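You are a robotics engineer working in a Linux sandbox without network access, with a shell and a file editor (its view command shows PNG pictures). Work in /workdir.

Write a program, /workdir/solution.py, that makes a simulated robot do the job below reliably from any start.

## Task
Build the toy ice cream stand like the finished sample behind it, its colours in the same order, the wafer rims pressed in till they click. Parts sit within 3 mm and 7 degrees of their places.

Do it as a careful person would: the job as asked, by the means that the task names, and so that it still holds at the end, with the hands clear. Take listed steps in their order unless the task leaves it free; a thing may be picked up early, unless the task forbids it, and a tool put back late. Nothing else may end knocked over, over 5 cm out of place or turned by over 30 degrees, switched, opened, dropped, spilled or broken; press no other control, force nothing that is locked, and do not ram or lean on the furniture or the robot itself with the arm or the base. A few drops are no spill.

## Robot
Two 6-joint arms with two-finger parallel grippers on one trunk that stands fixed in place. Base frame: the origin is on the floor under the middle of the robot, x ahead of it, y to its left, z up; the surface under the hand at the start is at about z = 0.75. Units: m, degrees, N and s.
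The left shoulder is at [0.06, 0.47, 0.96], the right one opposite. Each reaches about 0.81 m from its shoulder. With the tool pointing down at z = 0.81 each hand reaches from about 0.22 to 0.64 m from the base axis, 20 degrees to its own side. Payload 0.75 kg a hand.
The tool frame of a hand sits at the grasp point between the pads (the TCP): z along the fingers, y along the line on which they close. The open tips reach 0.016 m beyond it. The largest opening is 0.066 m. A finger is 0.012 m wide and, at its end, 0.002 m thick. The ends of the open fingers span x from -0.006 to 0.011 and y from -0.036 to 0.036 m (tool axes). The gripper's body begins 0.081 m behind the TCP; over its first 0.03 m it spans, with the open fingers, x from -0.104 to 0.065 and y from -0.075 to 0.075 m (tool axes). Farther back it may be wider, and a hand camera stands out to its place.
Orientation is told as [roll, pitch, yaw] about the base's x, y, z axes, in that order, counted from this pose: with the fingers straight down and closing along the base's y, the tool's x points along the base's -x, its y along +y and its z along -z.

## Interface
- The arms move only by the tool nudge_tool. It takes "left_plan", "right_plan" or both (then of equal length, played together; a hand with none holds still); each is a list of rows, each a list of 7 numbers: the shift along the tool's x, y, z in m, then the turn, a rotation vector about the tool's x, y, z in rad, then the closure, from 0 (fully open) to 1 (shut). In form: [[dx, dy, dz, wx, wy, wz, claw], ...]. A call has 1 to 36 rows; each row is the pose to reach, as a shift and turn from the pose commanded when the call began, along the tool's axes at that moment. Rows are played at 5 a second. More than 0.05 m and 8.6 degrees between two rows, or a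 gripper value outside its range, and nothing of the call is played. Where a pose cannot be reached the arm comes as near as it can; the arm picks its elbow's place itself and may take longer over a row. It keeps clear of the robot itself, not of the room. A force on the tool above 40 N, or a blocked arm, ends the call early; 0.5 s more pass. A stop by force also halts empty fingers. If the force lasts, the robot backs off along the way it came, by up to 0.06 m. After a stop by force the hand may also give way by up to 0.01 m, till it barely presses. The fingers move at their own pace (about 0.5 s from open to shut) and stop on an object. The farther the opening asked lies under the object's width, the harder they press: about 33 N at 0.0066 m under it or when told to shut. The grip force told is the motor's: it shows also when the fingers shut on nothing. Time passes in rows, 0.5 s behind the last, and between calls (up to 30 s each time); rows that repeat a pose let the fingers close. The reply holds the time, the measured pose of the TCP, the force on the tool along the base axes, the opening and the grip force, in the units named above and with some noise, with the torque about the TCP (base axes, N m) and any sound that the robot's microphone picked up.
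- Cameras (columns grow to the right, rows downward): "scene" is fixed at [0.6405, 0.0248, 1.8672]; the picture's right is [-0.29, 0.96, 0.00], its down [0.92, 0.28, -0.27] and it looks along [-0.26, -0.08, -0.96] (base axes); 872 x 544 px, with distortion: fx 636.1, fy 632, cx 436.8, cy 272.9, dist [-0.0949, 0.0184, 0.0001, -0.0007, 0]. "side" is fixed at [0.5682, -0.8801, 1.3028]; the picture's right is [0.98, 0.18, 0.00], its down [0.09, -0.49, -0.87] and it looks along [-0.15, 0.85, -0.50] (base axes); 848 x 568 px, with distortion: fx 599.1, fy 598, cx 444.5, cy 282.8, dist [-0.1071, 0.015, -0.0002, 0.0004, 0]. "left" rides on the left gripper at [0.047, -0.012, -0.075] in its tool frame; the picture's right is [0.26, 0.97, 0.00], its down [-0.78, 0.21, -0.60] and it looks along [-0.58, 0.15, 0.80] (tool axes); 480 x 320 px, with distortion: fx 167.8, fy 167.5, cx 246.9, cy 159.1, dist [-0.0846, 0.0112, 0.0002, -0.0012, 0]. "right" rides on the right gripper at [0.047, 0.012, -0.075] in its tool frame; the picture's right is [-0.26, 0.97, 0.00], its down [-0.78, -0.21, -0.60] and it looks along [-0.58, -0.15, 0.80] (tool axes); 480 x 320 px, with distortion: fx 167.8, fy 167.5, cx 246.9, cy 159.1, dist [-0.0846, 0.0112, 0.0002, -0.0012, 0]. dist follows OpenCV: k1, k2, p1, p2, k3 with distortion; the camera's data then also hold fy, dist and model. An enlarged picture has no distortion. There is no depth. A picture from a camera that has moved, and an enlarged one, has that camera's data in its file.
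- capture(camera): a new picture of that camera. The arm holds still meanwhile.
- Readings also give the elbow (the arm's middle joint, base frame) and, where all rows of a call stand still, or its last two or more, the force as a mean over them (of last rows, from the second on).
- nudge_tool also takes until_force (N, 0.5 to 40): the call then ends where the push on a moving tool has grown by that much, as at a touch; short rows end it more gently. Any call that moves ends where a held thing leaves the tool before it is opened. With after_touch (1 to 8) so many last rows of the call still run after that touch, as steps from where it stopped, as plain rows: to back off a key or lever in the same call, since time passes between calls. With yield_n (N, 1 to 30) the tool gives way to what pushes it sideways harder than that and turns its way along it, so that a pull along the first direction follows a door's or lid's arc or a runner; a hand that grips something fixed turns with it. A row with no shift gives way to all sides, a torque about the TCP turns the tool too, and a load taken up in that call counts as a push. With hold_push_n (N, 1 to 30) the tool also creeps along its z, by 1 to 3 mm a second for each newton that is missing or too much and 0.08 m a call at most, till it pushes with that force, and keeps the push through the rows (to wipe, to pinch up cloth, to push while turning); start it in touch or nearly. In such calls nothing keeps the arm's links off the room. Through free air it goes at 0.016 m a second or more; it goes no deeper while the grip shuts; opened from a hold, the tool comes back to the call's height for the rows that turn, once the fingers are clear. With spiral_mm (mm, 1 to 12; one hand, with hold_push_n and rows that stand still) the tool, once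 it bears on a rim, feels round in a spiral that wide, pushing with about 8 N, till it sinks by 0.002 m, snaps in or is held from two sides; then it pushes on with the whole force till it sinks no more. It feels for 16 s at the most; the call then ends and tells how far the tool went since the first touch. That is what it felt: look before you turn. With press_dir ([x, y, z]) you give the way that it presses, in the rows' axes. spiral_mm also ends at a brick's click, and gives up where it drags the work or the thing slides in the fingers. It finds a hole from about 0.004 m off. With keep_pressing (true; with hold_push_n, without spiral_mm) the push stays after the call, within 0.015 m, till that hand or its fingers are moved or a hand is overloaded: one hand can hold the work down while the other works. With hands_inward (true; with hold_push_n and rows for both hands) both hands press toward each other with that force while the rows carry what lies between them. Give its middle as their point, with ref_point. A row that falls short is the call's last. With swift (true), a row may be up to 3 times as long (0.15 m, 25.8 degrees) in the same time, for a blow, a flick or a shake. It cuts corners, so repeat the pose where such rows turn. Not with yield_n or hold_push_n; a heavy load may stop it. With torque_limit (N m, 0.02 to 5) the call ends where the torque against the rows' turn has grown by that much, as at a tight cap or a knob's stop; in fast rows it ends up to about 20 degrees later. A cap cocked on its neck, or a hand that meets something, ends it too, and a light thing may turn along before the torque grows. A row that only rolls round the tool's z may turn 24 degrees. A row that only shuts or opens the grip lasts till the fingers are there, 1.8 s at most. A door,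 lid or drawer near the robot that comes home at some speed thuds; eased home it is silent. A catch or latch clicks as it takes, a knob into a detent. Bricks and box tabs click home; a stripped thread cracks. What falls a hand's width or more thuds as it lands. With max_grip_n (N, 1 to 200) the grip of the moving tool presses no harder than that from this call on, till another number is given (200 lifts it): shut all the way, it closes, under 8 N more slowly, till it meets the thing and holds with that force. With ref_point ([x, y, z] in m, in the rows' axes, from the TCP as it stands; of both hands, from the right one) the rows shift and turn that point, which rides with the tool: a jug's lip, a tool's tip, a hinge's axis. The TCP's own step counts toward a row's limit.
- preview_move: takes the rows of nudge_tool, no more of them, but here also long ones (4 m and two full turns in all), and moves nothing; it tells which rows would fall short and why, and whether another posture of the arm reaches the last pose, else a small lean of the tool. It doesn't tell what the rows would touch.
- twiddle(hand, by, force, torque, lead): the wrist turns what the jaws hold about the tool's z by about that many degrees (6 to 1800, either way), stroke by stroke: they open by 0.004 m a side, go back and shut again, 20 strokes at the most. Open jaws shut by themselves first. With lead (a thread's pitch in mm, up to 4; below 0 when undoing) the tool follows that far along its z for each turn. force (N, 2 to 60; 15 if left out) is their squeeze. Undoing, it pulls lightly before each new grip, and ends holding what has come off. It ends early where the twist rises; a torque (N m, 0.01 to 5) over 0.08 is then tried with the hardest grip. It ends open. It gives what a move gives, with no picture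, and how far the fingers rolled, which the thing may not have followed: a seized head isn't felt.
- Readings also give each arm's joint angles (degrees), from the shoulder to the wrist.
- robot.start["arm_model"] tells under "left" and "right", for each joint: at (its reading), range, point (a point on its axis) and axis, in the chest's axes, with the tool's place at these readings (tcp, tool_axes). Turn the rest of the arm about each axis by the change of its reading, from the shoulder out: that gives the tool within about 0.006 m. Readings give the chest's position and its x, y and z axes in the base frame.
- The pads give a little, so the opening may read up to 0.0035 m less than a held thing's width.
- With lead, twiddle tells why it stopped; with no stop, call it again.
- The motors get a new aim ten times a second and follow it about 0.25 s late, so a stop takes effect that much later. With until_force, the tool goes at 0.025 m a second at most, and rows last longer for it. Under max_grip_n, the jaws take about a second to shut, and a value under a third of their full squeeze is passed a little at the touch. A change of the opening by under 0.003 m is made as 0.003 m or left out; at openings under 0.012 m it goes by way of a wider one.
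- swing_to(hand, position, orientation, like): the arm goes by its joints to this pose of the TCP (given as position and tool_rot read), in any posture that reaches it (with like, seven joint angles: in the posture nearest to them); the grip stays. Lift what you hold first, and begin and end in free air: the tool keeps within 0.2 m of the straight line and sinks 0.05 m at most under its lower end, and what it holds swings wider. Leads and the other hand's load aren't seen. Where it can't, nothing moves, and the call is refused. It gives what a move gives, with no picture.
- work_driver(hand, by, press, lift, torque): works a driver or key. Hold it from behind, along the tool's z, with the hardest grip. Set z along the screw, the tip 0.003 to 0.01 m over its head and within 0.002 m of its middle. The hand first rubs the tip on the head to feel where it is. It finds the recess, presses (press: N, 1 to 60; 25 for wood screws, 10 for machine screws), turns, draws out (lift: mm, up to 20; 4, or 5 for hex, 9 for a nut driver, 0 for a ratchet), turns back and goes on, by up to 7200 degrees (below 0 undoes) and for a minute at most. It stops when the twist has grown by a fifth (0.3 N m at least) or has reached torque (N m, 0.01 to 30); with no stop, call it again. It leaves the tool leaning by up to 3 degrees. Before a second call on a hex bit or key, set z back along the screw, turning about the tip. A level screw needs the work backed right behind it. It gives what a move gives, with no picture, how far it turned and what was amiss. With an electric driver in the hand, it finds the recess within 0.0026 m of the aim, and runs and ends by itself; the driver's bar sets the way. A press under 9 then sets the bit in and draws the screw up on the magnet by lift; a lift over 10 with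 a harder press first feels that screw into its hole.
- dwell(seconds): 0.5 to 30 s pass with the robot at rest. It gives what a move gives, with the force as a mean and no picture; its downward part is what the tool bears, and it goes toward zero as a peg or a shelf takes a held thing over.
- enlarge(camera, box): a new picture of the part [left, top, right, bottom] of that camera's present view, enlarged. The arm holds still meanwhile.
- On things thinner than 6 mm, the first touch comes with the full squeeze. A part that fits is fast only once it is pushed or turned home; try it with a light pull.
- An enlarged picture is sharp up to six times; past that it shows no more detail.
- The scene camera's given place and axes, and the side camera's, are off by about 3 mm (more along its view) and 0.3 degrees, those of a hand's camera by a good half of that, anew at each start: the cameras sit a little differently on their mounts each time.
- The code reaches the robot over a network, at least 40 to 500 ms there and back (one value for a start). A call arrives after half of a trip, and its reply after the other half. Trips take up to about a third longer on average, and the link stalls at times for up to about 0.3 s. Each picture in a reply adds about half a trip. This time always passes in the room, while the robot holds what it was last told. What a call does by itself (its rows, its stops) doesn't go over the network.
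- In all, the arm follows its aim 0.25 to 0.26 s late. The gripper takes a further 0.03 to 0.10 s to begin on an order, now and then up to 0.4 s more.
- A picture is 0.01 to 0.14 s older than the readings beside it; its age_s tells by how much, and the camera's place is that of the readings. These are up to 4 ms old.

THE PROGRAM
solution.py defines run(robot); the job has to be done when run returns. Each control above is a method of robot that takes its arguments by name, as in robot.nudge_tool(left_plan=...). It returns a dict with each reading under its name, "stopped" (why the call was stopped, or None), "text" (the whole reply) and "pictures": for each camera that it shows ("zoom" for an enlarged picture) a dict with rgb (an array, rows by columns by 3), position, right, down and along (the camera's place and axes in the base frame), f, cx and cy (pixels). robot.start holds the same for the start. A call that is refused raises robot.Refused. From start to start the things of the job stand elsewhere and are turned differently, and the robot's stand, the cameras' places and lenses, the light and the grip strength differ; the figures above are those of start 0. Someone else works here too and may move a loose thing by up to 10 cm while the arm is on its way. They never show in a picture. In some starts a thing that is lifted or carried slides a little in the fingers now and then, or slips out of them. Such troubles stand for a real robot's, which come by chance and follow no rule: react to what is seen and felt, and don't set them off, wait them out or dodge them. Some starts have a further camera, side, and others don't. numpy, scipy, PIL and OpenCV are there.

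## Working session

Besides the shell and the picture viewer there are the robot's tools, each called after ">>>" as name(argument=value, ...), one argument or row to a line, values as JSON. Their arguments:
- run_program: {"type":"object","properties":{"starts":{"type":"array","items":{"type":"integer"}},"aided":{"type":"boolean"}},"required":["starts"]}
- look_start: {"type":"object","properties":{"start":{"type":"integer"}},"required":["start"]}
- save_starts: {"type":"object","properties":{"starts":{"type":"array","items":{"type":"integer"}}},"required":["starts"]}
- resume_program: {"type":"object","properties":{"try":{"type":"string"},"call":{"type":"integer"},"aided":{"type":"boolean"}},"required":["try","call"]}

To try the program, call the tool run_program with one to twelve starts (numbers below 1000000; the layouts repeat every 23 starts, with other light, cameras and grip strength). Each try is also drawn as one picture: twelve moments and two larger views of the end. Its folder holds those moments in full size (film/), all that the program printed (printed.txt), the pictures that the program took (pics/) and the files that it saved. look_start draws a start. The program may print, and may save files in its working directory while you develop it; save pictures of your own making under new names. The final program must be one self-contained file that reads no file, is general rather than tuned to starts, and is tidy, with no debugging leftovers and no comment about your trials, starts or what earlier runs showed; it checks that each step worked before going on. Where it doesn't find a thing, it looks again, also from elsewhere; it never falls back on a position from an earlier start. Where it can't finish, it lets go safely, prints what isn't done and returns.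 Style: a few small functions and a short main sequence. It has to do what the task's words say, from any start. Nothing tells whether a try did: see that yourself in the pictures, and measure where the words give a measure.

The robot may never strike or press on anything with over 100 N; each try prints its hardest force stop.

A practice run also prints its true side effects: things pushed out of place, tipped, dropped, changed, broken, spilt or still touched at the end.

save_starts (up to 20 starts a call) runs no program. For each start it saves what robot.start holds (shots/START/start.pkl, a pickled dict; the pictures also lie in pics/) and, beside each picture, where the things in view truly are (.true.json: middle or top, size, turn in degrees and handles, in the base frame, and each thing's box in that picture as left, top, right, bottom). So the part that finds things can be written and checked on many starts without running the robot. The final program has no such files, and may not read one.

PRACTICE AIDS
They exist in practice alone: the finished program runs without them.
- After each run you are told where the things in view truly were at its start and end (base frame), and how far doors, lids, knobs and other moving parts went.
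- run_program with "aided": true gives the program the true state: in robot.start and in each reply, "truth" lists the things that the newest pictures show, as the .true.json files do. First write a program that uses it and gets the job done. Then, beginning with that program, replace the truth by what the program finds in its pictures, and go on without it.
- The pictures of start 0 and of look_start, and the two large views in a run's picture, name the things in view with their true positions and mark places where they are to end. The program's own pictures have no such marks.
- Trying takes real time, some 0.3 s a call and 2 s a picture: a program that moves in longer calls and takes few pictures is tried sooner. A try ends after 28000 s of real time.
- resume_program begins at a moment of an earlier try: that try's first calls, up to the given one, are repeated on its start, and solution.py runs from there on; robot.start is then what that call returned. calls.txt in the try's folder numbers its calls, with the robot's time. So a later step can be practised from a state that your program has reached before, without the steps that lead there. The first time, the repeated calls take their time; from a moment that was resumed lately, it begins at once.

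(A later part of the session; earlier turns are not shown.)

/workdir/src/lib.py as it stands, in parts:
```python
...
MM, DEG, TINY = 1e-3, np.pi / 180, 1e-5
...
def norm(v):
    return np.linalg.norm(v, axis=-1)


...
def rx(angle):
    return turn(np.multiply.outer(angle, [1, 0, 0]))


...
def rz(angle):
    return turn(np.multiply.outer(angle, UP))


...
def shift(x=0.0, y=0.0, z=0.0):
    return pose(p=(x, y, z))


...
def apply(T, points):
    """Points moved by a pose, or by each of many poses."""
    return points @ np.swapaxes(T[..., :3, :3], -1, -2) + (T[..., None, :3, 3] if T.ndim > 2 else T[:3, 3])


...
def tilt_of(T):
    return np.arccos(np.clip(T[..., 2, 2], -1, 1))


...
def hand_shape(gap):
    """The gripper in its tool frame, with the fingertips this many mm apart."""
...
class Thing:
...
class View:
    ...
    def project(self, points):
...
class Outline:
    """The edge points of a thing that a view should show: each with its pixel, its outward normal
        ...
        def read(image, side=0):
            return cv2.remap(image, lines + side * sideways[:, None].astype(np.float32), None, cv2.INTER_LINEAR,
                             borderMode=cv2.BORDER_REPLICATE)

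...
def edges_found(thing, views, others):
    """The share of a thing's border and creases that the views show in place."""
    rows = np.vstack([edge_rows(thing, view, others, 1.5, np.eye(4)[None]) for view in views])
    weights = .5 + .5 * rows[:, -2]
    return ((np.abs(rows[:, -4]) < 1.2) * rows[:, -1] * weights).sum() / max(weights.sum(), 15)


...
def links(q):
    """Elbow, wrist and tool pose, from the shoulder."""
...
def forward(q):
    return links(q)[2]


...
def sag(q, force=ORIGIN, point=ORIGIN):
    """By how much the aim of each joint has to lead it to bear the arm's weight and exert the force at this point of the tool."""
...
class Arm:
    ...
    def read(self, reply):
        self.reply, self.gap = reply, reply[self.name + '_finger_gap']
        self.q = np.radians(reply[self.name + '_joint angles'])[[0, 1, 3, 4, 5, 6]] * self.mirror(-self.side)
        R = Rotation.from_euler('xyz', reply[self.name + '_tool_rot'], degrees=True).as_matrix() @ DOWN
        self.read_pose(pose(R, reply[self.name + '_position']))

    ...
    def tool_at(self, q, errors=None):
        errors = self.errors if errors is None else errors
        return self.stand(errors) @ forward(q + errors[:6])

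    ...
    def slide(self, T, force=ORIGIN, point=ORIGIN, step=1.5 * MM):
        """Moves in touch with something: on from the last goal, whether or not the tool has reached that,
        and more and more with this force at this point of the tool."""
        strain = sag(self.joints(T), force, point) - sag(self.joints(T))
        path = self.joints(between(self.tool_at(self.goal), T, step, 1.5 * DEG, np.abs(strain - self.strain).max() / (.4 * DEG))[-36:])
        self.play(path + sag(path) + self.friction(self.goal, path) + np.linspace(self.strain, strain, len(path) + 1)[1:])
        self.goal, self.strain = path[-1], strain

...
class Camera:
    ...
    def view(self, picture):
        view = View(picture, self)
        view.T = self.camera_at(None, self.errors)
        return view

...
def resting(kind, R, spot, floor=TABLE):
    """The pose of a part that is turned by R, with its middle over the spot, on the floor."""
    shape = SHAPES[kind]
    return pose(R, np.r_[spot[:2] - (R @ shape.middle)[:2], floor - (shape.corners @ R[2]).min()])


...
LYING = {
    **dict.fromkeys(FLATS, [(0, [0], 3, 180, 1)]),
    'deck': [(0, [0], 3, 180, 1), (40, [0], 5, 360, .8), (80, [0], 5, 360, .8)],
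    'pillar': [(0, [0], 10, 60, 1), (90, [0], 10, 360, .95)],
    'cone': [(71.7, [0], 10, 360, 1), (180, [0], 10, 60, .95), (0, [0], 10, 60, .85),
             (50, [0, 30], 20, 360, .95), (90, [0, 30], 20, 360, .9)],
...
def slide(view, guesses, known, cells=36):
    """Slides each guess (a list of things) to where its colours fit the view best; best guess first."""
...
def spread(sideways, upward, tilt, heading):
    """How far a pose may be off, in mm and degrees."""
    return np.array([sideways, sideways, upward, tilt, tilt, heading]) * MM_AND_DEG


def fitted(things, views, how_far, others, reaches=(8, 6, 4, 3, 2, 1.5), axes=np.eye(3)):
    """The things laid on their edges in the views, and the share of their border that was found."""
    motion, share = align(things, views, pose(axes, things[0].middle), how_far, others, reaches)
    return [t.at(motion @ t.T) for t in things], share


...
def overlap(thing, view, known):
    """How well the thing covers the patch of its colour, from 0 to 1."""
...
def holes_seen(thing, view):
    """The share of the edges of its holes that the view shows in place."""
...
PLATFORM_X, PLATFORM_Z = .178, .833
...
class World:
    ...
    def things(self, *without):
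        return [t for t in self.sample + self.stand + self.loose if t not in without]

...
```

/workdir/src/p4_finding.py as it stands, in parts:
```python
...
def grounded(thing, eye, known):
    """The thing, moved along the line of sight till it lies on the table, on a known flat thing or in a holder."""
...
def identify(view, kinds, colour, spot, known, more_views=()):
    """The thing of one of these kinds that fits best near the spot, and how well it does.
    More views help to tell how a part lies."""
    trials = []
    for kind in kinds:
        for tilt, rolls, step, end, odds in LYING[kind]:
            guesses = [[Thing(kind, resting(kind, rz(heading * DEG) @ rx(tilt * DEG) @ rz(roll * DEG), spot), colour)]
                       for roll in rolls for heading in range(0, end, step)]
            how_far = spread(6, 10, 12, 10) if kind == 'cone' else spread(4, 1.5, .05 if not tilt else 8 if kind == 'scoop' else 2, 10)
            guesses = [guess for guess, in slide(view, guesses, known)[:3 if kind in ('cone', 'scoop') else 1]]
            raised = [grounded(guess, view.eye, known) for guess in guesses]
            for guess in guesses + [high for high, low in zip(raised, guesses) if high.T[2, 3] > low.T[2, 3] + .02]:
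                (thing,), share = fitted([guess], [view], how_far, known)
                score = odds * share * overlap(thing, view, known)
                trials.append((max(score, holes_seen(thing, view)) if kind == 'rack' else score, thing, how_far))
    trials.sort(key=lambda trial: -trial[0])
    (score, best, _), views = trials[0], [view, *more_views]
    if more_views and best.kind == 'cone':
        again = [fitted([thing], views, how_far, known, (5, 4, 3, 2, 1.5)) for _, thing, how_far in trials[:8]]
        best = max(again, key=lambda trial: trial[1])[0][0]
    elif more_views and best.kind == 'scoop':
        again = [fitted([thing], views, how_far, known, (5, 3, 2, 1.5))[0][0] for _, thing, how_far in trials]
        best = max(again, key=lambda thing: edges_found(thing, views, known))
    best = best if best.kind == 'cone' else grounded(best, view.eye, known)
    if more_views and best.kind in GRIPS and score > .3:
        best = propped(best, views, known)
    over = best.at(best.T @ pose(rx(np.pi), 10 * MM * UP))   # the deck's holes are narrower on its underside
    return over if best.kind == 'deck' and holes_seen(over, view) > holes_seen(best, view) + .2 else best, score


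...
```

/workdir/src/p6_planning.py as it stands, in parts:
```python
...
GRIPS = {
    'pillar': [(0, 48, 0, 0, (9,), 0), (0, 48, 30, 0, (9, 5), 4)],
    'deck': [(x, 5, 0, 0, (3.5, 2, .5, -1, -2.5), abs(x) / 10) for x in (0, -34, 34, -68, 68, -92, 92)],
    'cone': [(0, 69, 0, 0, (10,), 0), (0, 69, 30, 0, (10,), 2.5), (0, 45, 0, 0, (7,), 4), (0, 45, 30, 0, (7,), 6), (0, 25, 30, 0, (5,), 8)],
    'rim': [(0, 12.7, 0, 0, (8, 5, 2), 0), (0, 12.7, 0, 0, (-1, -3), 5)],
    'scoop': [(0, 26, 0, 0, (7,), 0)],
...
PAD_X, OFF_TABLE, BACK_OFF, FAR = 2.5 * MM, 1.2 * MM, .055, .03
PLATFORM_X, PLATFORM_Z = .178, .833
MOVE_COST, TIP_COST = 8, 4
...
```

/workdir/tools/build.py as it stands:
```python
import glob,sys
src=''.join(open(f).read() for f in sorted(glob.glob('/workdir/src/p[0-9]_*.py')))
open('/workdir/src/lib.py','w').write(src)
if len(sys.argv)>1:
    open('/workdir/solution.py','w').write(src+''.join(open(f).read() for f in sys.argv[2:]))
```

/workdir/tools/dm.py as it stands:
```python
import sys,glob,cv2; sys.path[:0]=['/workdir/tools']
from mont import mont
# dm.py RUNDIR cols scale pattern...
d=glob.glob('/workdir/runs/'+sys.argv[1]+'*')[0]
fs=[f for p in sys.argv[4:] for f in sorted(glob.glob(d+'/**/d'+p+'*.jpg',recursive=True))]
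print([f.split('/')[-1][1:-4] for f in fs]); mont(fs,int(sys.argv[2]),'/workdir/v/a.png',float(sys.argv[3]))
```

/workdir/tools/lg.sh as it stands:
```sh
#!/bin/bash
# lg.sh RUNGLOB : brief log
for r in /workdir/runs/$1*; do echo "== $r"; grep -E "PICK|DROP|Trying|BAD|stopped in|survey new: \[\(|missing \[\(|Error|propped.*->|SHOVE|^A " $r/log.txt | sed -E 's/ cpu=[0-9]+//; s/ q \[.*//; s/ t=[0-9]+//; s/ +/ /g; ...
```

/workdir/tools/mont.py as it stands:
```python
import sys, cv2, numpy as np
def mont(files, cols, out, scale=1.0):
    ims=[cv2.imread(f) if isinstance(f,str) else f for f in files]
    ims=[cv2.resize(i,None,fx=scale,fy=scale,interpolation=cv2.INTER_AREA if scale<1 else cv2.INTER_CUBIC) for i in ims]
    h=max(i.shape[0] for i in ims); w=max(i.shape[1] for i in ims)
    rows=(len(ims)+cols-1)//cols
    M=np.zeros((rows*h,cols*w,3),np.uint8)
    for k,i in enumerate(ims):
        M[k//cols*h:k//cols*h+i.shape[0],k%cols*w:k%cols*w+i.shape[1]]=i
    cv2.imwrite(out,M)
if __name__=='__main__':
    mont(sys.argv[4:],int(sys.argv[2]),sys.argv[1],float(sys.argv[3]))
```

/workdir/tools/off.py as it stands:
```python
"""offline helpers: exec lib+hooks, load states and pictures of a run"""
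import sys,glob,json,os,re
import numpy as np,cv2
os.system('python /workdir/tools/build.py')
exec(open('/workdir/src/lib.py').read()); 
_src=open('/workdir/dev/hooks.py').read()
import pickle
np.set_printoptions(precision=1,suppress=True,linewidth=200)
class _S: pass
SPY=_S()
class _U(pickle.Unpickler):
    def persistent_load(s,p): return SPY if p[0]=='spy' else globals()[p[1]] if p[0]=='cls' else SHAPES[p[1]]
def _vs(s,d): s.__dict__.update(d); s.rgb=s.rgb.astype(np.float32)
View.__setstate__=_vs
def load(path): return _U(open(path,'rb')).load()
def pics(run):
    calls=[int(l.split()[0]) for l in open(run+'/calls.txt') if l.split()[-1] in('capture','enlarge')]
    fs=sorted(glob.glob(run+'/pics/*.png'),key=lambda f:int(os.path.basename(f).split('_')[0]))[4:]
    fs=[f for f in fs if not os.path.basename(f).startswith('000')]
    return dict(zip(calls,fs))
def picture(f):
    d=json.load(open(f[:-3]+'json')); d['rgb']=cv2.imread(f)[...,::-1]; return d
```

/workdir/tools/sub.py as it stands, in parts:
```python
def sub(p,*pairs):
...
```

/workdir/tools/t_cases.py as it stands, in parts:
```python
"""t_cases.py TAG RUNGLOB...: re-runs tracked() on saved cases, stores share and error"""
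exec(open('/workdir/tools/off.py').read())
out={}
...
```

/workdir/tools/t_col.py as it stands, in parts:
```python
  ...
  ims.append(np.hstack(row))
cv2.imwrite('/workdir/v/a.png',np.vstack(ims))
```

```bash
cd /workdir && export OMP_NUM_THREADS=1 OPENBLAS_NUM_THREADS=1 && ls runs/054_start75/ | grep -v -E "pkl|jpg"; ls runs/054_start75/pics | grep png | sed -n '5,70p' | tr '\n' ' '; cat runs/054_start75/pics/005_zoom.json; cat > /tmp/t1.py <<'E'
exec(open('/workdir/tools/off.py').read())
run='/workdir/runs/054_start75'
w,=load(run+'/survey0065.pkl')
deck=[t for t in w.loose if t.kind=='deck'][0]; known=w.things(deck)
for n,f in pics(run).items():
    if n>65 or 'zoom' not in f: continue
    v=w.camera.view(picture(f))
    if norm(v.project(deck.middle)-v.size/2)>80: continue
    print(n,f)
    for tilt,rolls,step,end,odds in LYING['deck']:
        gs=[[Thing('deck',resting('deck',rz(h*DEG)@rx(tilt*DEG),deck.middle))] for h in range(0,end,step)]
        g,=slide(v,gs,known)[0]
        (t,),share=fitted([g],[v],spread(4,1.5,.05 if not tilt else 2,10),known)
        print(tilt,'share %.2f overlap %.2f holes %.2f edges %.2f'%(share,overlap(t,v,known),holes_seen(t,v),edges_found(t,[v],known)),tilt_of(t.T)/DEG,t.middle*1000)
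        im=v.rgb[...,::-1].astype(np.uint8).copy()
        l=Outline(t,v,known)
        for p in l.pixels: cv2.circle(im,tuple(int(x) for x in p),1,(0,0,255),-1)
        cv2.imwrite(f'/tmp/z{tilt}.png',im)
cv2.imwrite('/workdir/v/a.png',np.hstack([cv2.imread('/tmp/z0.png'),cv2.imread('/tmp/z40.png')]))
E
python /tmp/t1.py
```

```text
calls.txt
film
film.png
log.txt
pics
printed.txt
solution.py
004_scene.png 005_zoom.png 006_zoom.png 007_zoom.png 008_zoom.png 009_zoom.png 010_zoom.png 011_zoom.png 012_zoom.png 014_zoom.png 015_zoom.png 016_zoom.png 017_zoom.png 018_zoom.png 020_zoom.png 021_zoom.png 022_zoom.png 023_zoom.png 024_zoom.png 025_zoom.png 026_zoom.png 027_zoom.png 031_left.png 034_left.png 036_left.png 039_left.png 041_left.png 044_left.png 046_left.png 049_left.png 054_right.png 057_right.png 059_right.png 062_right.png 064_right.png 067_right.png 069_right.png 072_right.png 075_scene.png 076_zoom.png 077_zoom.png 078_zoom.png 079_zoom.png 081_scene.png 082_zoom.png 086_left.png 090_left.png 097_left.png 101_left.png 104_left.png 109_left.png 112_zoom.png 113_scene.png 114_zoom.png 119_left.png 121_left.png 127_left.png 131_left.png 142_left.png 146_left.png 149_zoom.png 150_scene.png 151_zoom.png 152_zoom.png 155_right.png 157_right.png {"position": [0.6725, 0.0971, 1.7601], "right": [-0.2448, 0.9696, 0.0], "down": [0.9058, 0.2287, -0.3566], "along": [-0.3457, -0.0873, -0.9343], "f": 1154.4, "cx": 591.2, "cy": -82.2, "age_s": 0.066}7 /workdir/runs/054_start75/pics/008_zoom.png
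0 share 0.73 overlap 0.84 holes 1.00 edges 0.82 0.005352273555605204 [305.4  61.5 754.4]
40 share 0.91 overlap 0.84 holes 0.40 edges 0.66 53.95764043497661 [309.6  63.9 770.3]
80 share 0.19 overlap 0.61 holes 0.34 edges 0.21 75.7582776899479 [312.   65.3 778.2]
62 /workdir/runs/054_start75/pics/076_zoom.png
0 share 0.70 overlap 0.84 holes 1.00 edges 0.80 0.005146098539920264 [305.4  61.5 754.4]
40 share 0.91 overlap 0.84 holes 0.41 edges 0.66 53.95496428641804 [309.6  63.9 770.2]
80 share 0.18 overlap 0.61 holes 0.37 edges 0.20 75.87383438228443 [312.1  65.3 778.4]
```

```bash
cd /workdir && export OMP_NUM_THREADS=1 OPENBLAS_NUM_THREADS=1 && grep -B6 "#237 {} None" runs/035_start4/log.txt | cut -c1-200; grep -B6 "#214 {} None" runs/032_start7/log.txt | cut -c1-200; cat > /tmp/t2.py <<'E'
exec(open('/workdir/tools/off.py').read())
w,thing,arm,grip,T=load('/workdir/runs/054_start73/pick0224.pkl')
print(arm.errors[:6]/DEG,arm.errors[6:9]*1000)
for q in ([ -41.1,12.,139.7,11.2,45.6,-164.9],[ -40.4,12.5,140.3,11.6,44.,-164.9],[ -40.2,13.7,140.5,11.8,43.,-165.1]):
    q=np.array(q)*DEG
    for name,T in (('read',shift(*arm.shoulder)@forward(q)),('aim',shift(*arm.shoulder)@forward(q+sag(q))),('true',arm.tool_at(q))):
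        out=[]
        for s in hand_shape(grip.opening):
            P=apply(T,s.corners); d=np.maximum(P[:,0]-PLATFORM_X,P[:,2]-PLATFORM_Z); i=d.argmin(); out.append('%.0f'%(d[i]*1000))
        print(name,T[:3,3]*1000,out)
    e,wr,_=links(q); print('elbow',(e+arm.shoulder)*1000,'wrist',(wr+arm.shoulder)*1000, T[:3,:3].round(2))
E
python /tmp/t2.py
```

```text
      shows deck 0.81
   #229 survey new: [] missing []
      TRUE base [0.544, 0.035, 0.758] -84.0 de(-1,0,73;0,0) pi(108,1,44;0,0) pi(-109,0,44;0,0)
#229 t=401 cpu=75 PICK cone brown [253.2 333.1 761.5] tilt 72 left usual [  0  69  30   0  10 -90] w 54.0 tool 18 q [ -40.4   13.3  140.7   12.5   43.1 -165.7]
   #234 refit cone [-0.1  0.2 -0.4][-0.2 -0.1  0. ] share 1.00   ERR[ 0.3  0.6 -0.9] -0.1 -
   #236 refit cone [0. 0. 0.][-0.6  1.4  1.2] share 0.88   ERR[-0.   0.4 -0.8] -0.3 -
      #237 {} None left hand out of reach, approached as far as the arm can: row 5 (row 5: the arm would meet the robot's body; short by 0.004 m and 0.0 degrees)
A force 5 gap 41.8 [-0.4  0.4 -0.2][ 0.1 -0.   0. ] 6.1
A  dwell gap 41.8 [-0.7  0.5  0. ][ 0.1 -0.   0. ] 5.8
      #206 {} stopped in row 4 (left hand): the held thing left the tool; the commanded pose is now the measured one stopped in row 4 (left hand): the held thing left the tool; the commanded pose is n
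A  the left arm was stopped: stopped in row 4 (left hand): the held thing left the tool; the commanded pose is now the measured one
   #211 refit cone [-6.9  4.5  0. ][0.  0.1 1.2] share 1.00 FAR  
   #213 refit cone [ 0.4 -0.3  0.2][0.1 0.1 0.1] share 0.89   
      #214 {} None left hand out of reach, approached as far as the arm can: row 5 (row 5: the arm would meet the robot's body; short by 0.005 m and 0.0 degrees)
[ 0.   0.2 -0.4 -1.   0.5 -2.2] [5.6 0.8 1.3]
read [233.3 355.6 787.5] ['7', '82', '20', '80', '8', '25', '44', '45', '43']
aim [235.8 353.6 789.9] ['9', '84', '22', '82', '10', '27', '46', '48', '45']
true [237.7 354.2 788.7] ['8', '85', '24', '83', '9', '30', '51', '46', '51']
elbow [ 150.9  390.7 1241. ] wrist [258.  297.2 976.9] [[ 0.4 -0.9 -0.1]
 [-0.8 -0.5  0.3]
 [-0.3 -0.  -0.9]]
read [234.2 358.4 783.2] ['2', '83', '21', '80', '4', '22', '45', '41', '44']
aim [236.6 356.5 785.6] ['4', '85', '23', '83', '6', '24', '47', '43', '46']
true [238.6 357.  784.4] ['6', '86', '25', '84', '10', '31', '52', '42', '52']
elbow [ 153.7  390.3 1240. ] wrist [258.1 301.4 973.1] [[ 0.5 -0.9 -0.1]
 [-0.8 -0.5  0.3]
 [-0.3 -0.  -0.9]]
read [233.  360.3 777.7] ['0', '81', '19', '79', '1', '22', '44', '35', '43']
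aim [235.5 358.4 780. ] ['2', '84', '22', '82', '3', '23', '46', '38', '45']
true [237.5 358.9 778.9] ['6', '85', '24', '82', '10', '30', '51', '37', '49']
elbow [ 158.4  386.8 1237.3] wrist [258.2 302.5 967.2] [[ 0.5 -0.9 -0.1]
 [-0.8 -0.5  0.3]
 [-0.3 -0.  -0.9]]
```

```bash
cd /workdir && export OMP_NUM_THREADS=1 OPENBLAS_NUM_THREADS=1 && grep -A8 "^#251" runs/054_start73/log.txt | cut -c1-200; python - <<'E'
import sys; sys.path.insert(0,'tools')
from sub import sub
sub('src/p6_planning.py',("PLATFORM_X, PLATFORM_Z = .178, .833","PLATFORM_X, PLATFORM_Z = .188, .843   # the robot's own platform, with the margin that it keeps to that"))
sub('src/p4_finding.py',("""                score = odds * share * overlap(thing, view, known)
""","""                share = (share + holes_seen(thing, view)) / 2 if kind == 'deck' else share
                score = odds * share * overlap(thing, view, known)
"""),
("""    elif more_views and best.kind == 'scoop':
        again = [fitted([thing], views, how_far, known, (5, 3, 2, 1.5))[0][0] for _, thing, how_far in trials]
""","""    elif more_views and best.kind in GRIPS:
        again = [fitted([grounded(thing, view.eye, known)], views, how_far, known, (5, 3, 2, 1.5))[0][0] for _, thing, how_far in trials]
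"""))
E
cat tools/t_plan.py; tail -8 tools/t_begin.py; ls v/begin*.pkl | wc -l
```

```text
#251 t=510 cpu=103 PICK cone brown [253.  329.8 761.1] tilt 71 left usual [  0  69  30   0  10 -90] w 54.0 tool 19 q [ -40.3   13.8  140.4   11.9   43.2 -165.2]
   #256 refit cone [ 0.3 -0.2  0.4][-0.4 -0.2  0. ] share 0.95   ERR[ 0.4  0.8 -0.6] -0.1 -
   #258 refit cone [-0.  0.  0.][0.2 0.1 0. ] share 0.98   ERR[ 0.4  0.8 -0.5] -0.3 -
      settle [ 1.2 -1.4  3.1][ 0.2 -0.2 -0.1] [ 0.9 -1.1  2.6][ 0.2 -0.2 -0.1] [ 1.9 -1.5  1.2][-0.4 -0.6  0.3] [ 0.3 -0.2  0.9][-0.  0.  0.]
   #263 shut (7,) 52.4
   #264 shut (15,) 51.8
   #266 in_hand gap 51.5/54.0 [-1.7 -0.   0.6][ 0.4  1.6 -0.2] share 0.94  ERR[-0.1  1.5 -0.2] 1.6 -
#266 PUT None [431.2 171.3 750.8]
   #269 in_hand gap 51.5/54.0 [ 0.2  0.  -0.1][-0.3 -0.8  0. ] share 1.00  ERR[-0.1 -0.9  0.2] 0.9 -
exec(open('/workdir/tools/off.py').read())
import time
class R0:
    start=pickle.load(open('/workdir/shots/0/start.pkl','rb'))
def make(n):
    sample,base,loose,errors,flavours,clutter=pickle.load(open(f'/workdir/v/begin{n}.pkl','rb'))
    w=World(R0); w.sample=[Thing(*k) for k in sample]; w.base=Thing(*base); w.loose=[Thing(*k) for k in loose]; w.flavours=flavours; w.close_up=lambda t:1; w.seen_from_above=lambda *a:1; w.clutter=clutter
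    for a,e in zip(w.arms,errors): a.errors=e; a.q=PARK*a.mirror(a.side)
    return w
def lean_of(G): return np.arctan2(-G[:2,2]@(rz(np.pi/2)@G[:3,1])[:2],-G[2,2])/DEG
def one(n):
    t0=time.time(); w=make(n%23); out=[]; worst=0
    if n>=23:
        rng=np.random.default_rng(n)
        for t in [w.loose[i] for i in rng.choice(len(w.loose),3,replace=False)]:
            if t.kind in GRIPS and not any(lies_over(t,o) or lies_over(o,t) for o in w.things(t)):
                for _ in range(30):
                    a=rng.uniform(0,7); T=shift(*(rng.uniform(.05,.1)*np.array([np.cos(a),np.sin(a),0])))@t.T
                    if w.room(t).clearance(t.shape.solids,T[None])>.01 and .26<T[0,3]<.68: t.T=T; break
    for i in range(30):
        if not w.open_places(): break
        m=next(filter(None,moves(w,0)),None)
        if not m: out.append('STUCK %s %s'%(w.open_places(),[(t.middle*1000).round() for t in w.loose if t.kind==w.open_places()[0][0]])); break
        thing,arm,grip,T,place=m; room=w.room(thing)
        c1=cheapest(arm,T[None],thing.kind,grip.opening,room)[0]
        arm.load,arm.hold=thing.at(inv(grip.G)),grip; p=best_release(arm,[place],room); arm.load=None
        c2=cheapest(arm,(p.T@grip.G)[None],thing.kind,grip.opening,room)[0]
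        thing.T=p.T if place.rest is place else place.rest.T; built=place.support is w.base and w.take_on(thing)
        s=thing.kind[:2]+arm.name[0].upper()+('' if built else '>'+(place.support.kind[:2] if place.support else 't' if place.rest is place else 'TIP'))
        if grip.cost>=3 or max(c1,c2)>7: s+='(%s%.0f %.0f/%.0f)'%('w' if grip.usual else 'I',grip.figures[0] or grip.width*1000,c1,c2)
        out.append(s)
    return f'{n}: {len(out)} {time.time()-t0:.0f}s '+' '.join(out)
if __name__=='__main__':
    from multiprocessing import Pool
    for x in Pool(2).imap(one,[int(a) for a in sys.argv[1:]] or range(23)): print(x,flush=True)
    for a in w.arms: a.robot=None
    pickle.dump(([(t.kind,t.T,t.colour) for t in w.sample],(w.base.kind,w.base.T),[(t.kind,t.T,t.colour) for t in w.loose],[a.errors for a in w.arms],w.flavours,w.clutter),open('/workdir/v/begin%d.pkl'%(int(re.findall(r'start(\d+)',path)[0])%23),'wb'))
    return path.split('/')[-2]+' %.0fs scale %.2f%% med %.1f '%(time.time()-t0,(abs(k[0])-1)*100,np.median(es))+' '.join(f[:2] for f in w.flavours.values())+f' missing {w.missing()} '+' '.join(out)
if __name__=='__main__':
    from multiprocessing import Pool
    cv2.setNumThreads(1)
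    fs=[f for a in (sys.argv[1:] or ['0[1-9]?_']) for f in sorted(glob.glob(f'/workdir/runs/{a}*/data.pkl'))]
    for x in Pool(2).imap(one,fs): print(x,flush=True)
23
```

```bash
cd /workdir && export OMP_NUM_THREADS=1 OPENBLAS_NUM_THREADS=1 && time timeout 570 python tools/t_plan.py 2>&1 | cut -c1-260
```

```text
0: 14 68s piL piR deL coL>t(I45 3/1) coL>t(w42 3/1) coL(w54 8/4) coR coL riL riL riL scR scR scR
1: 15 44s scL>t piR>t piR piL coL>t deL coL coL coL riL riL riL scR(w48 10/5) scL scR
2: 14 59s piR piR deR coL>t(I52 2/1) coL(w54 1/8) coL coR riL>t riL riL riR scR scR scR
3: 13 32s piR piL deL coL>t(I29 3/1) coL(w54 16/5) coL coR riL riL riL scR scR scR
4: 16 36s coL>t piR>t piR piL deL coL>t(I51 2/1) coL>t coR coL coL riL riL riL scR scR scL
5: 14 29s piR(w27 6/3) piR>t piL coL>t deL coL coL coL riL riL riL scR(w49 3/11) scR scR
6: 13 22s coL>t piL piR deL coL coL coL riL riL riL scR scR scR
7: 16 69s coL>t piR piL deL coL>TIP(I25 3/3) coL>t(w42 5/1) coL coL coL riL riL riL scR>t scR scL scL
8: 15 38s piL piL deL coL>t coL coL coL riL riL riL scR>t scR>t scL scL scL
9: 12 33s piR piR deR coL(w54 1/10) coL coL(w48 4/7) riL riR riL scR(w49 3/11) scR scR
10: 13 26s coL>t(I50 26/4) piL piR deR(w34 5/1) coL coL coR riL riR riL scR scR scR
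11: 15 42s coL>TIP(I52 3/2) piR>t piL piR deR coL>t(I48 3/1) coL coR coL riL riL riL scR scR scR
12: 16 60s scL>t coL>t(I52 3/1) piR piL coR>t deL coL>t(I49 2/1) coR coL coL riL riL riL scL scR scL
13: 15 44s coR>t piR>t piR piL deL coL>t coL coL coR riL riL riL scR scR scR
14: 15 38s coL>t(w42 1/1) piL piR deL coL>t(w27 5/1) coL>t(w27 1/1) coR coL coL riL riL riL scR scR scR
15: 13 47s piL piR deL coL>t(I28 2/1) coL coL coL riL riL riL scL scR scR
16: 13 40s coL>t(I51 3/1) piL piR deL coL(w54 2/9) coL coL riL riL riL scR scR scR
17: 14 29s piL piR coR>t deR coL>t(w26 2/1) coL coR coR riR riL riL scR scR scR
18: 16 67s scL>t(I46 7/3) piL piR deL coL>t(w26 5/1) coL>t coR coL coR riL riL riL scR>t scR scL scL
19: 13 27s coR>t(I49 2/1) piL piR deR coL coR coL riL riL riL scR scR scR
20: 15 33s piL piR coL>t deR(w-68 2/2) coL coL coL riL riL riL scR>t scR>t scR scL scL
21: 13 47s piR piR coR>t deR coR coR coL riL riL riR scR scR scR
22: 12 32s piL piR deL coL(w54 3/7) coL coL riL riL riL scL scL scR
real	8m3.794s
user	15m44.540s
sys	0m4.362s
```

```bash
cd /workdir && export OMP_NUM_THREADS=1 OPENBLAS_NUM_THREADS=1; time python tools/t_begin.py 2>&1 | cut -c1-220
```

```text
Still running in the background as job /tmp/bash_jobs.1000/7286d4fb55ff (pid 20550).
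```

```bash
cat /tmp/bash_jobs.1000/7286d4fb55ff/stdout /tmp/bash_jobs.1000/7286d4fb55ff/stderr; cd /workdir; python tools/build.py x dev/hooks.py
```

```text
010_start46 64s scale 0.09% med 0.5 pi gr pu missing [] 
010_start47 59s scale 0.15% med 0.4 pi gr pu missing [] 
010_start48 54s scale -0.02% med 0.5 pi gr pu missing [] 
010_start49 57s scale 0.08% med 0.7 pi gr pu missing [] 
010_start50 55s scale -0.09% med 0.5 pi gr pu missing [] 
010_start51 61s scale 0.04% med 0.6 pi gr pu missing [] 
010_start52 56s scale 0.16% med 0.6 pi gr pu missing [] 
010_start53 49s scale -0.00% med 0.6 pi gr pu missing [] 
010_start54 53s scale -0.00% med 0.6 pi gr pu missing [] 
010_start55 68s scale -0.01% med 0.6 pi gr pu missing [] scoop[-0.6  0.1  0.6]t116+9
010_start56 58s scale 0.06% med 0.5 pi gr pu missing [] 
010_start57 60s scale 0.02% med 0.4 pi gr pu missing [] 
024_start0 57s scale 0.01% med 0.5 pi gr pu missing [] 
024_start1 59s scale 0.09% med 0.5 pi gr pu missing [] 
024_start12 60s scale 0.05% med 0.5 pi gr pu missing [] cone[ 0.2  0.8 -1.9]t72-1
024_start13 62s scale 0.02% med 0.6 pi gr pu missing [] 
025_start14 58s scale 0.07% med 0.5 pi gr pu missing [] 
025_start15 61s scale -0.07% med 0.5 pi gr pu missing [] 
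025_start17 61s scale 0.04% med 0.5 pi gr pu missing [] 
025_start18 67s scale -0.03% med 0.5 pi gr pu missing [] 
026_start39 60s scale 0.04% med 0.5 pi gr pu missing [] 
026_start42 69s scale 0.04% med 0.6 pi gr pu missing [] 
026_start43 60s scale 0.04% med 0.5 pi gr pu missing [] 
026_start44 59s scale -0.10% med 0.5 pi gr pu missing [] 
026_start45 52s scale -0.01% med 0.5 pi gr pu missing [] 

real	12m23.608s
user	24m16.834s
sys	0m4.129s
```

>>> run_program(
  starts=[75,79,80,82,83],
  aided=true,
)

```text
start 75: the program ran to its end; ended at 996 s after 592 calls; force stops 0; side effects: none; picture: runs/055_start75/film.png
truly, at the start (base frame, m): stand base middle [0.507, 0.05, 0.758], turned -90.0 degrees; cone deck middle [0.304, 0.064, 0.755], turned -79.0 degrees; stand pillar middle [0.356, -0.11, 0.79], turned 100.0 degrees; stand pillar middle [0.289, -0.109, 0.79], turned 167.0 degrees; wafer cone middle [0.423, 0.188, 0.762], turned -65.0 degrees; ice cream scoop middle [0.448, -0.339, 0.776], turned 96.0 degrees; wafer cone middle [0.629, 0.134, 0.762], turned 75.0 degrees; ice cream scoop middle [0.671, -0.165, 0.776], turned 54.0 degrees; wafer cone middle [0.432, 0.07, 0.762], turned -171.0 degrees; ice cream scoop middle [0.425, -0.153, 0.776], turned 109.0 degrees; wafer rim middle [0.329, 0.389, 0.758], turned -104.0 degrees; wafer rim middle [0.332, 0.286, 0.758], turned -88.0 degrees; wafer rim middle [0.427, 0.265, 0.758], turned -70.0 degrees; peg board middle [0.537, -0.25, 0.759], turned -90.0 degrees
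truly, at the end (base frame, m): stand base middle [0.506, 0.049, 0.758], turned -90.0 degrees; cone deck middle [0.506, 0.048, 0.823], turned 90.0 degrees; stand pillar middle [0.506, -0.059, 0.794], turned -30.0 degrees; stand pillar middle [0.507, 0.157, 0.794], turned 150.0 degrees; wafer cone middle [0.506, 0.048, 0.811], turned 30.0 degrees; ice cream scoop middle [0.507, 0.116, 0.867], turned 144.0 degrees; wafer cone middle [0.507, 0.116, 0.811], turned -30.0 degrees; ice cream scoop middle [0.507, 0.048, 0.867], turned 19.0 degrees; wafer cone middle [0.506, -0.02, 0.811], turned -30.0 degrees; ice cream scoop middle [0.507, -0.021, 0.867], turned 129.0 degrees; wafer rim middle [0.506, -0.02, 0.846], turned -31.0 degrees; wafer rim middle [0.506, 0.048, 0.846], turned 87.0 degrees; wafer rim middle [0.507, 0.116, 0.846], turned -150.0 degrees; crocodile tail middle [0.324, -0.6, 0.77], turned -94.0 degrees; crocodile back middle [0.427, -0.59, 0.768], turned -88.0 degrees; wheel axle middle [0.307, -0.79, 0.772], turned -86.0 degrees
Trying again: the left hand is held up
The stand is built.
END calls 592 clock 994.6 cpu 153

start 79: the program ran to its end; ended at 1102 s after 613 calls; force stops 0; side effects: none; picture: runs/055_start79/film.png
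truly, at the start (base frame, m): stand base middle [0.507, -0.05, 0.758], turned -90.0 degrees; cone deck middle [0.632, -0.152, 0.755], turned 92.0 degrees; stand pillar middle [0.368, -0.399, 0.79], turned -32.0 degrees; stand pillar middle [0.391, -0.014, 0.79], turned 123.0 degrees; wafer cone middle [0.637, 0.045, 0.762], turned 53.0 degrees; ice cream scoop middle [0.567, -0.551, 0.776], turned -153.0 degrees; wafer cone middle [0.429, 0.019, 0.762], turned -138.0 degrees; ice cream scoop middle [0.451, -0.334, 0.776], turned 78.0 degrees; wafer cone middle [0.357, 0.38, 0.762], turned 132.0 degrees; ice cream scoop middle [0.335, -0.112, 0.776], turned -112.0 degrees; wafer rim middle [0.433, 0.349, 0.758], turned -104.0 degrees; wafer rim middle [0.318, 0.167, 0.758], turned -174.0 degrees; wafer rim middle [0.406, 0.181, 0.758], turned -63.0 degrees; peg board middle [0.537, -0.35, 0.759], turned -90.0 degrees; wooden cone stand middle [0.537, 0.25, 0.783], turned -90.0 degrees
truly, at the end (base frame, m): stand base middle [0.508, -0.051, 0.758], turned -90.0 degrees; cone deck middle [0.509, -0.051, 0.823], turned 90.0 degrees; stand pillar middle [0.508, -0.159, 0.794], turned 90.0 degrees; stand pillar middle [0.508, 0.057, 0.794], turned -150.0 degrees; wafer cone middle [0.637, 0.045, 0.762], turned 53.0 degrees; ice cream scoop middle [0.51, 0.017, 0.867], turned -16.0 degrees; wafer cone middle [0.509, -0.051, 0.811], turned -30.0 degrees; ice cream scoop middle [0.509, -0.051, 0.866], turned -71.0 degrees; wafer cone middle [0.509, 0.017, 0.811], turned 30.0 degrees; ice cream scoop middle [0.335, -0.112, 0.776], turned -112.0 degrees; wafer rim middle [0.433, 0.349, 0.758], turned -104.0 degrees; wafer rim middle [0.509, -0.051, 0.846], turned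 154.0 degrees; wafer rim middle [0.509, 0.017, 0.846], turned -150.0 degrees; crocodile tail middle [0.324, -0.7, 0.77], turned -94.0 degrees; crocodile back middle [0.427, -0.69, 0.768], turned -88.0 degrees; crocodile head middle [0.523, -0.7, 0.768], turned -85.0 degrees
Trying again: no part that is needed is found within reach
Trying again: no part that is needed is found within reach
Trying again: no part that is needed is found within reach
Trying again: no part that is needed is found within reach
Trying again: no part that is needed is found within reach
Trying again: no part that is needed is found within reach
Trying again: no part that is needed is found within reach
Not done: cone 3, rim 3, scoop 3, click of rim 3
END calls 613 clock 1090.8 cpu 211

start 80: the program ran to its end; ended at 1100 s after 637 calls; force stops 0; side effects: none; picture: runs/055_start80/film.png
truly, at the start (base frame, m): stand base middle [0.558, -0.029, 0.758], turned -98.0 degrees; cone deck middle [0.428, -0.056, 0.755], turned -84.0 degrees; stand pillar middle [0.662, -0.128, 0.79], turned 158.0 degrees; stand pillar middle [0.291, -0.213, 0.79], turned 77.0 degrees; wafer cone middle [0.309, 0.231, 0.771], turned 51.0 degrees; ice cream scoop middle [0.653, -0.443, 0.776], turned -54.0 degrees; wafer cone middle [0.629, 0.217, 0.762], turned 135.0 degrees; ice cream scoop middle [0.436, -0.359, 0.776], turned -26.0 degrees; wafer cone middle [0.641, 0.03, 0.77], turned -89.0 degrees; ice cream scoop middle [0.509, -0.245, 0.776], turned 43.0 degrees; wafer rim middle [0.503, 0.404, 0.758], turned 35.0 degrees; wafer rim middle [0.362, 0.244, 0.758], turned -91.0 degrees; wafer rim middle [0.586, 0.231, 0.758], turned -86.0 degrees; peg board middle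 [0.587, -0.3, 0.759], turned -90.0 degrees
truly, at the end (base frame, m): stand base middle [0.556, -0.029, 0.758], turned -98.0 degrees; cone deck middle [0.557, -0.029, 0.823], turned -97.0 degrees; stand pillar middle [0.542, -0.136, 0.794], turned 82.0 degrees; stand pillar middle [0.571, 0.079, 0.794], turned -38.0 degrees; wafer cone middle [0.565, 0.039, 0.811], turned -37.0 degrees; ice cream scoop middle [0.566, 0.039, 0.867], turned -104.0 degrees; wafer cone middle [0.548, -0.096, 0.811], turned 83.0 degrees; ice cream scoop middle [0.557, -0.029, 0.867], turned 78.0 degrees; wafer cone middle [0.557, -0.029, 0.811], turned -37.0 degrees; ice cream scoop middle [0.548, -0.096, 0.867], turned 57.0 degrees; wafer rim middle [0.557, -0.029, 0.846], turned 82.0 degrees; wafer rim middle [0.548, -0.096, 0.846], turned 22.0 degrees; wafer rim middle [0.565, 0.039, 0.846], turned -157.0 degrees; crocodile tail middle [0.374, -0.65, 0.77], turned -94.0 degrees; crocodile back middle [0.477, -0.64, 0.768], turned -88.0 degrees; wheel axle middle [0.357, -0.84, 0.772], turned -86.0 degrees
Trying again: the right hand is held up
The stand is built.
END calls 637 clock 1098.1 cpu 183

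start 82: the program ran to its end; ended at 1288 s after 698 calls; force stops 0; side effects: none; picture: runs/055_start82/film.png
truly, at the start (base frame, m): stand base middle [0.494, 0.043, 0.758], turned -90.0 degrees; cone deck middle [0.301, 0.1, 0.755], turned -93.0 degrees; stand pillar middle [0.622, -0.077, 0.79], turned 119.0 degrees; stand pillar middle [0.351, -0.223, 0.79], turned -96.0 degrees; wafer cone middle [0.642, 0.514, 0.762], turned -35.0 degrees; ice cream scoop middle [0.661, -0.252, 0.776], turned 78.0 degrees; wafer cone middle [0.347, 0.335, 0.762], turned -33.0 degrees; ice cream scoop middle [0.577, -0.421, 0.776], turned 96.0 degrees; wafer cone middle [0.535, 0.058, 0.778], turned 143.0 degrees; ice cream scoop middle [0.395, -0.139, 0.776], turned 31.0 degrees; wafer rim middle [0.385, 0.436, 0.758], turned -109.0 degrees; wafer rim middle [0.454, 0.332, 0.758], turned -88.0 degrees; wafer rim middle [0.434, 0.246, 0.758], turned -94.0 degrees; wooden cone stand middle [0.575, 0.385, 0.783], turned -82.0 degrees; peg board middle [0.537, -0.25, 0.759], turned -90.0 degrees
truly, at the end (base frame, m): stand base middle [0.494, 0.043, 0.758], turned -89.0 degrees; cone deck middle [0.495, 0.043, 0.823], turned -89.0 degrees; stand pillar middle [0.493, 0.151, 0.794], turned -90.0 degrees; stand pillar middle [0.495, -0.065, 0.794], turned -150.0 degrees; wafer cone middle [0.494, 0.111, 0.811], turned -149.0 degrees; ice cream scoop middle [0.495, 0.111, 0.867], turned 54.0 degrees; wafer cone middle [0.495, 0.043, 0.811], turned 31.0 degrees; ice cream scoop middle [0.496, 0.043, 0.867], turned 21.0 degrees; wafer cone middle [0.496, -0.025, 0.811], turned 31.0 degrees; ice cream scoop middle [0.496, -0.025, 0.867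], turned 91.0 degrees; wafer rim middle [0.496, -0.025, 0.846], turned 151.0 degrees; wafer rim middle [0.494, 0.111, 0.846], turned -89.0 degrees; wafer rim middle [0.495, 0.043, 0.846], turned -29.0 degrees; crocodile tail middle [0.324, -0.6, 0.77], turned -94.0 degrees; crocodile back middle [0.427, -0.59, 0.768], turned -88.0 degrees; wheel axle middle [0.307, -0.79, 0.772], turned -86.0 degrees
The stand is built.
END calls 698 clock 1285.4 cpu 167

start 83: the program ran to its end; ended at 1067 s after 619 calls; force stops 0; side effects: none; picture: runs/055_start83/film.png
truly, at the start (base frame, m): stand base middle [0.513, 0.022, 0.758], turned -96.0 degrees; cone deck middle [0.384, 0.04, 0.755], turned 81.0 degrees; stand pillar middle [0.272, 0.011, 0.79], turned -129.0 degrees; stand pillar middle [0.631, 0.06, 0.79], turned -151.0 degrees; wafer cone middle [0.366, 0.362, 0.762], turned -120.0 degrees; ice cream scoop middle [0.674, -0.212, 0.776], turned -75.0 degrees; wafer cone middle [0.551, 0.174, 0.771], turned -29.0 degrees; ice cream scoop middle [0.437, -0.395, 0.776], turned -3.0 degrees; wafer cone middle [0.636, 0.27, 0.762], turned -65.0 degrees; ice cream scoop middle [0.31, -0.151, 0.776], turned -96.0 degrees; wafer rim middle [0.428, 0.444, 0.758], turned -89.0 degrees; wafer rim middle [0.43, 0.35, 0.758], turned -81.0 degrees; wafer rim middle [0.409, 0.25, 0.758], turned -62.0 degrees; wooden cone stand middle [0.569, 0.336, 0.783], turned -113.0 degrees; peg board middle [0.537, -0.25, 0.759], turned -90.0 degrees; approved sample middle [0.752, 0.05, 0.846], turned -90.0 degrees
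truly, at the end (base frame, m): stand base middle [0.511, 0.024, 0.758], turned -96.0 degrees; cone deck middle [0.512, 0.024, 0.823], turned 84.0 degrees; stand pillar middle [0.522, 0.132, 0.794], turned 24.0 degrees; stand pillar middle [0.501, -0.083, 0.794], turned -156.0 degrees; wafer cone middle [0.512, 0.024, 0.811], turned -96.0 degrees; ice cream scoop middle [0.519, 0.092, 0.867], turned -103.0 degrees; wafer cone middle [0.505, -0.043, 0.811], turned -156.0 degrees; ice cream scoop middle [0.513, 0.025, 0.867], turned 98.0 degrees; wafer cone middle [0.519, 0.092, 0.811], turned -36.0 degrees; ice cream scoop middle [0.505, -0.042, 0.867], turned 14.0 degrees; wafer rim middle [0.505, -0.043, 0.846], turned -36.0 degrees; wafer rim middle [0.512, 0.024, 0.846], turned -35.0 degrees; wafer rim middle [0.519, 0.092, 0.846], turned -95.0 degrees; crocodile tail middle [0.324, -0.6, 0.77], turned -94.0 degrees; crocodile back middle [0.427, -0.59, 0.768], turned -88.0 degrees; wheel axle middle [0.307, -0.79, 0.772], turned -86.0 degrees
Trying again: the cone lies otherwise than it seemed
Trying again: the cone lies otherwise than it seemed
The stand is built.
END calls 619 clock 1065.8 cpu 186
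```

```bash
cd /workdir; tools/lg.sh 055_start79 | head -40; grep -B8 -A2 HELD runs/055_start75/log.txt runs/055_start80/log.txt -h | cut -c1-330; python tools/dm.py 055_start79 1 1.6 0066
```

```text
== /workdir/runs/055_start79
#65 PICK pillar red [389.9 -10.6 790. ] tilt 0 left usual [ 0 48 0 0 9 10] tool 10
#105 PICK cone brown [636. 47.4 761.3] tilt 72 left IMPROV [ 0. 64.7 -14. -19.3 3. -117.3] tool 51
Trying again: the left hand is held up
#123 PICK pillar red [ 365.1 -395.5 790. ] tilt 0 right usual [ 0 48 0 0 9 0] tool 0
#153 PICK deck teal [ 630.7 -149.7 755. ] tilt 0 right usual [-34 5 0 0 -1 -30] tool 30
 #159 refit deck [0. 0. 0.][-0. -0. -0.] share 0.52 FAR BAD ERR[-5.4 98.5 0.1] 0.0 0.9 !!
Trying again: the deck is not where it was
 #201 survey new: [('deck', [636.0, -249.0, 755.0], 0)] missing []
#201 PICK deck teal [ 636. -248.9 755. ] tilt 0 right usual [ 0. 5. 0. 0. 0.5 -20. ] tool 20
#245 PICK cone brown [357.6 383.9 762. ] tilt 72 left usual [ 0 69 30 0 10 -40] tool 32
#279 PICK cone brown [428.6 22.6 761.8] tilt 71 left usual [ 0 69 30 0 10 -40] tool 31
#311 PICK rim tan [317.7 170.7 758.5] tilt 0 right usual [ 0. 12.7 0. 0. 8. -30. ] tool 30
#365 PICK rim tan [406. 184.2 758.5] tilt 0 left usual [ 0. 12.7 0. 0. 8. 20. ] tool 20
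#415 PICK scoop pink [ 563.8 -547.9 775.8] tilt 0 right usual [ 0 26 0 0 7 -30] tool 30
#449 PICK scoop green [ 449.4 -330.6 775.8] tilt 0 right usual [ 0 26 0 0 7 -20] tool 20
Trying again: no part that is needed is found within reach
Trying again: no part that is needed is found within reach
Trying again: no part that is needed is found within reach
 #525 survey new: [('scoop', [334.0, -108.0, 776.0], 0), ('cone', [636.0, 47.0, 762.0], 72), ('rim', [434.0, 352.0, 759.0], 0)] missing []
Trying again: no part that is needed is found within reach
Trying again: no part that is needed is found within reach
 #569 survey new: [('scoop', [334.0, -108.0, 776.0], 0), ('cone', [636.0, 47.0, 761.0], 72), ('rim', [434.0, 352.0, 759.0], 0)] missing []
Trying again: no part that is needed is found within reach
Trying again: no part that is needed is found within reach
 #613 survey new: [('scoop', [334.0, -108.0, 776.0], 0), ('cone', [636.0, 47.0, 761.0], 72), ('rim', [434.0, 352.0, 759.0], 0)] missing []
Trying again: no part that is needed is found within reach
      TRUE base [0.508, -0.051, 0.758] -90.0 de(0,1,73;0,0) pi(108,0,44;0,0) pi(-108,0,44;0,0) sc(-68,2,117;14,0) co(0,1,61;0,0) sc(0,1,116;19,0) co(-68,1,61;0,0) ri(0,1,96;4,0) ri(-68,1,96;0,0)
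   #235 survey new: [] missing []
      TRUE base [0.506, 0.049, 0.758] -90.0 de(0,-1,73;0,0) pi(108,-1,44;1,0) pi(-108,0,44;0,0) co(0,-1,62;0,2)
#235 t=414 cpu=86 PICK cone brown [432.9  68.9 761.5] tilt 71 left usual [  0  69  30   0  10 -50] w 54.0 tool 21 q [ -47.9   35.8   98.     1.5   25.3 -167.8]
   #241 refit cone [-0.4  0.  -1.3][ 0.1 -0.   0. ] share 0.99   ERR[-0.7  0.3 -1.6] -0.6 -
   #243 refit cone [-0.1 -0.2 -0.7][ 5.6 -5.5 -1.9] share 0.85 FAR  ERR[-1.1 -0.3 -1.8] -1.6 -
      #244 {} None left hand out of reach, approached as far as the arm can: row 4 (row 4: joint 6 at its end (1 is at the shoulder); short by 0.003 m and 6.0 degrees)
      #245 {} None left hand out of reach, approached as far as the arm can: row 1 (row 1: joint 6 at its end (1 is at the shoulder); short by 0.01 m and 4.0 degrees)
      #246 {} None left hand out of reach, approached as far as the arm can: row 1 (row 1: joint 6 at its end (1 is at the shoulder); short by 0.008 m and 4.0 degrees)
      HELD [ 0.5  4.2 10.9][-2.3  1.9  0. ] [ 1.4  3.  10.5][-2.3  1.7 -0. ] [1.5 2.1 9.1][-2.3  2.3  0.5] q [ -49.6   34.8   97.9   11.7   26.7 -175.5] want [-51.2  36.2  97.6  19.8  26.4 177.3] F [-3.5  4.3  2.8]
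Trying again: the left hand is held up
   #250 survey new: [] missing []
--
      #117 at [ 0.2 -0.3 17.3][-0.1  0.1 -0.2] F [-0.5 -0.2 -1.1]
      #118 at [0.5 0.6 0.3][ 0.2 -0.2 -0.2] F [ 0.7 -0.3  7.2]
   #119 in_hand gap 23.0/23.8 [-0.  -0.   0.1][0.  0.1 0.1] share 1.00  ERR[-0.   0.5  0.7] 0.2 0.6
   sits_at True [1.  0.2 0.7][ 0.1 -0.1 -0.2]
   #125 refit pillar [-0.4 -0.  -0.7][ 0.1  0.4 -0.3] share 0.99   ERR[-0.1  0.4  0. ] 0.4 0.3
   #126 survey new: [] missing []
      TRUE base [0.558, -0.028, 0.758] -98.0
#126 t=290 cpu=107 PICK pillar red [ 656.2 -128.7  790. ] tilt 0 right usual [  0  48   0   0   9 -30] w 23.8 tool 30 q [28.7 63.9 37.5  5.1 48.1 -8.7]
      HELD [-2.7  6.3  0.6][0.3 0.3 0.3] [ 2.7 -5.4 -3.5][-0.1  0.2 -0.5] [-1.7 -2.2 -6.2][-0.4  0.7  0.1] q [28.1 51.7 53.2  5.7 45.5 -9.9] want [28.2 51.4 52.8  5.6 45.4 -9.7] F [ 2.4  1.3 -2.3]
Trying again: the right hand is held up
   #134 survey new: [] missing []
[]Traceback (most recent call last):
  File "/workdir/tools/dm.py", line 6, in <module>
    print([f.split('/')[-1][1:-4] for f in fs]); mont(fs,int(sys.argv[2]),'/workdir/v/a.png',float(sys.argv[3]))
                                                 ~~~~^^^^^^^^^^^^^^^^^^^^^^^^^^^^^^^^^^^^^^^^^^^^^^^^^^^^^^^^^^^
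  File "/workdir/tools/mont.py", line 5, in mont
    h=max(i.shape[0] for i in ims); w=max(i.shape[1] for i in ims)
ValueError: max() iterable argument is empty
```

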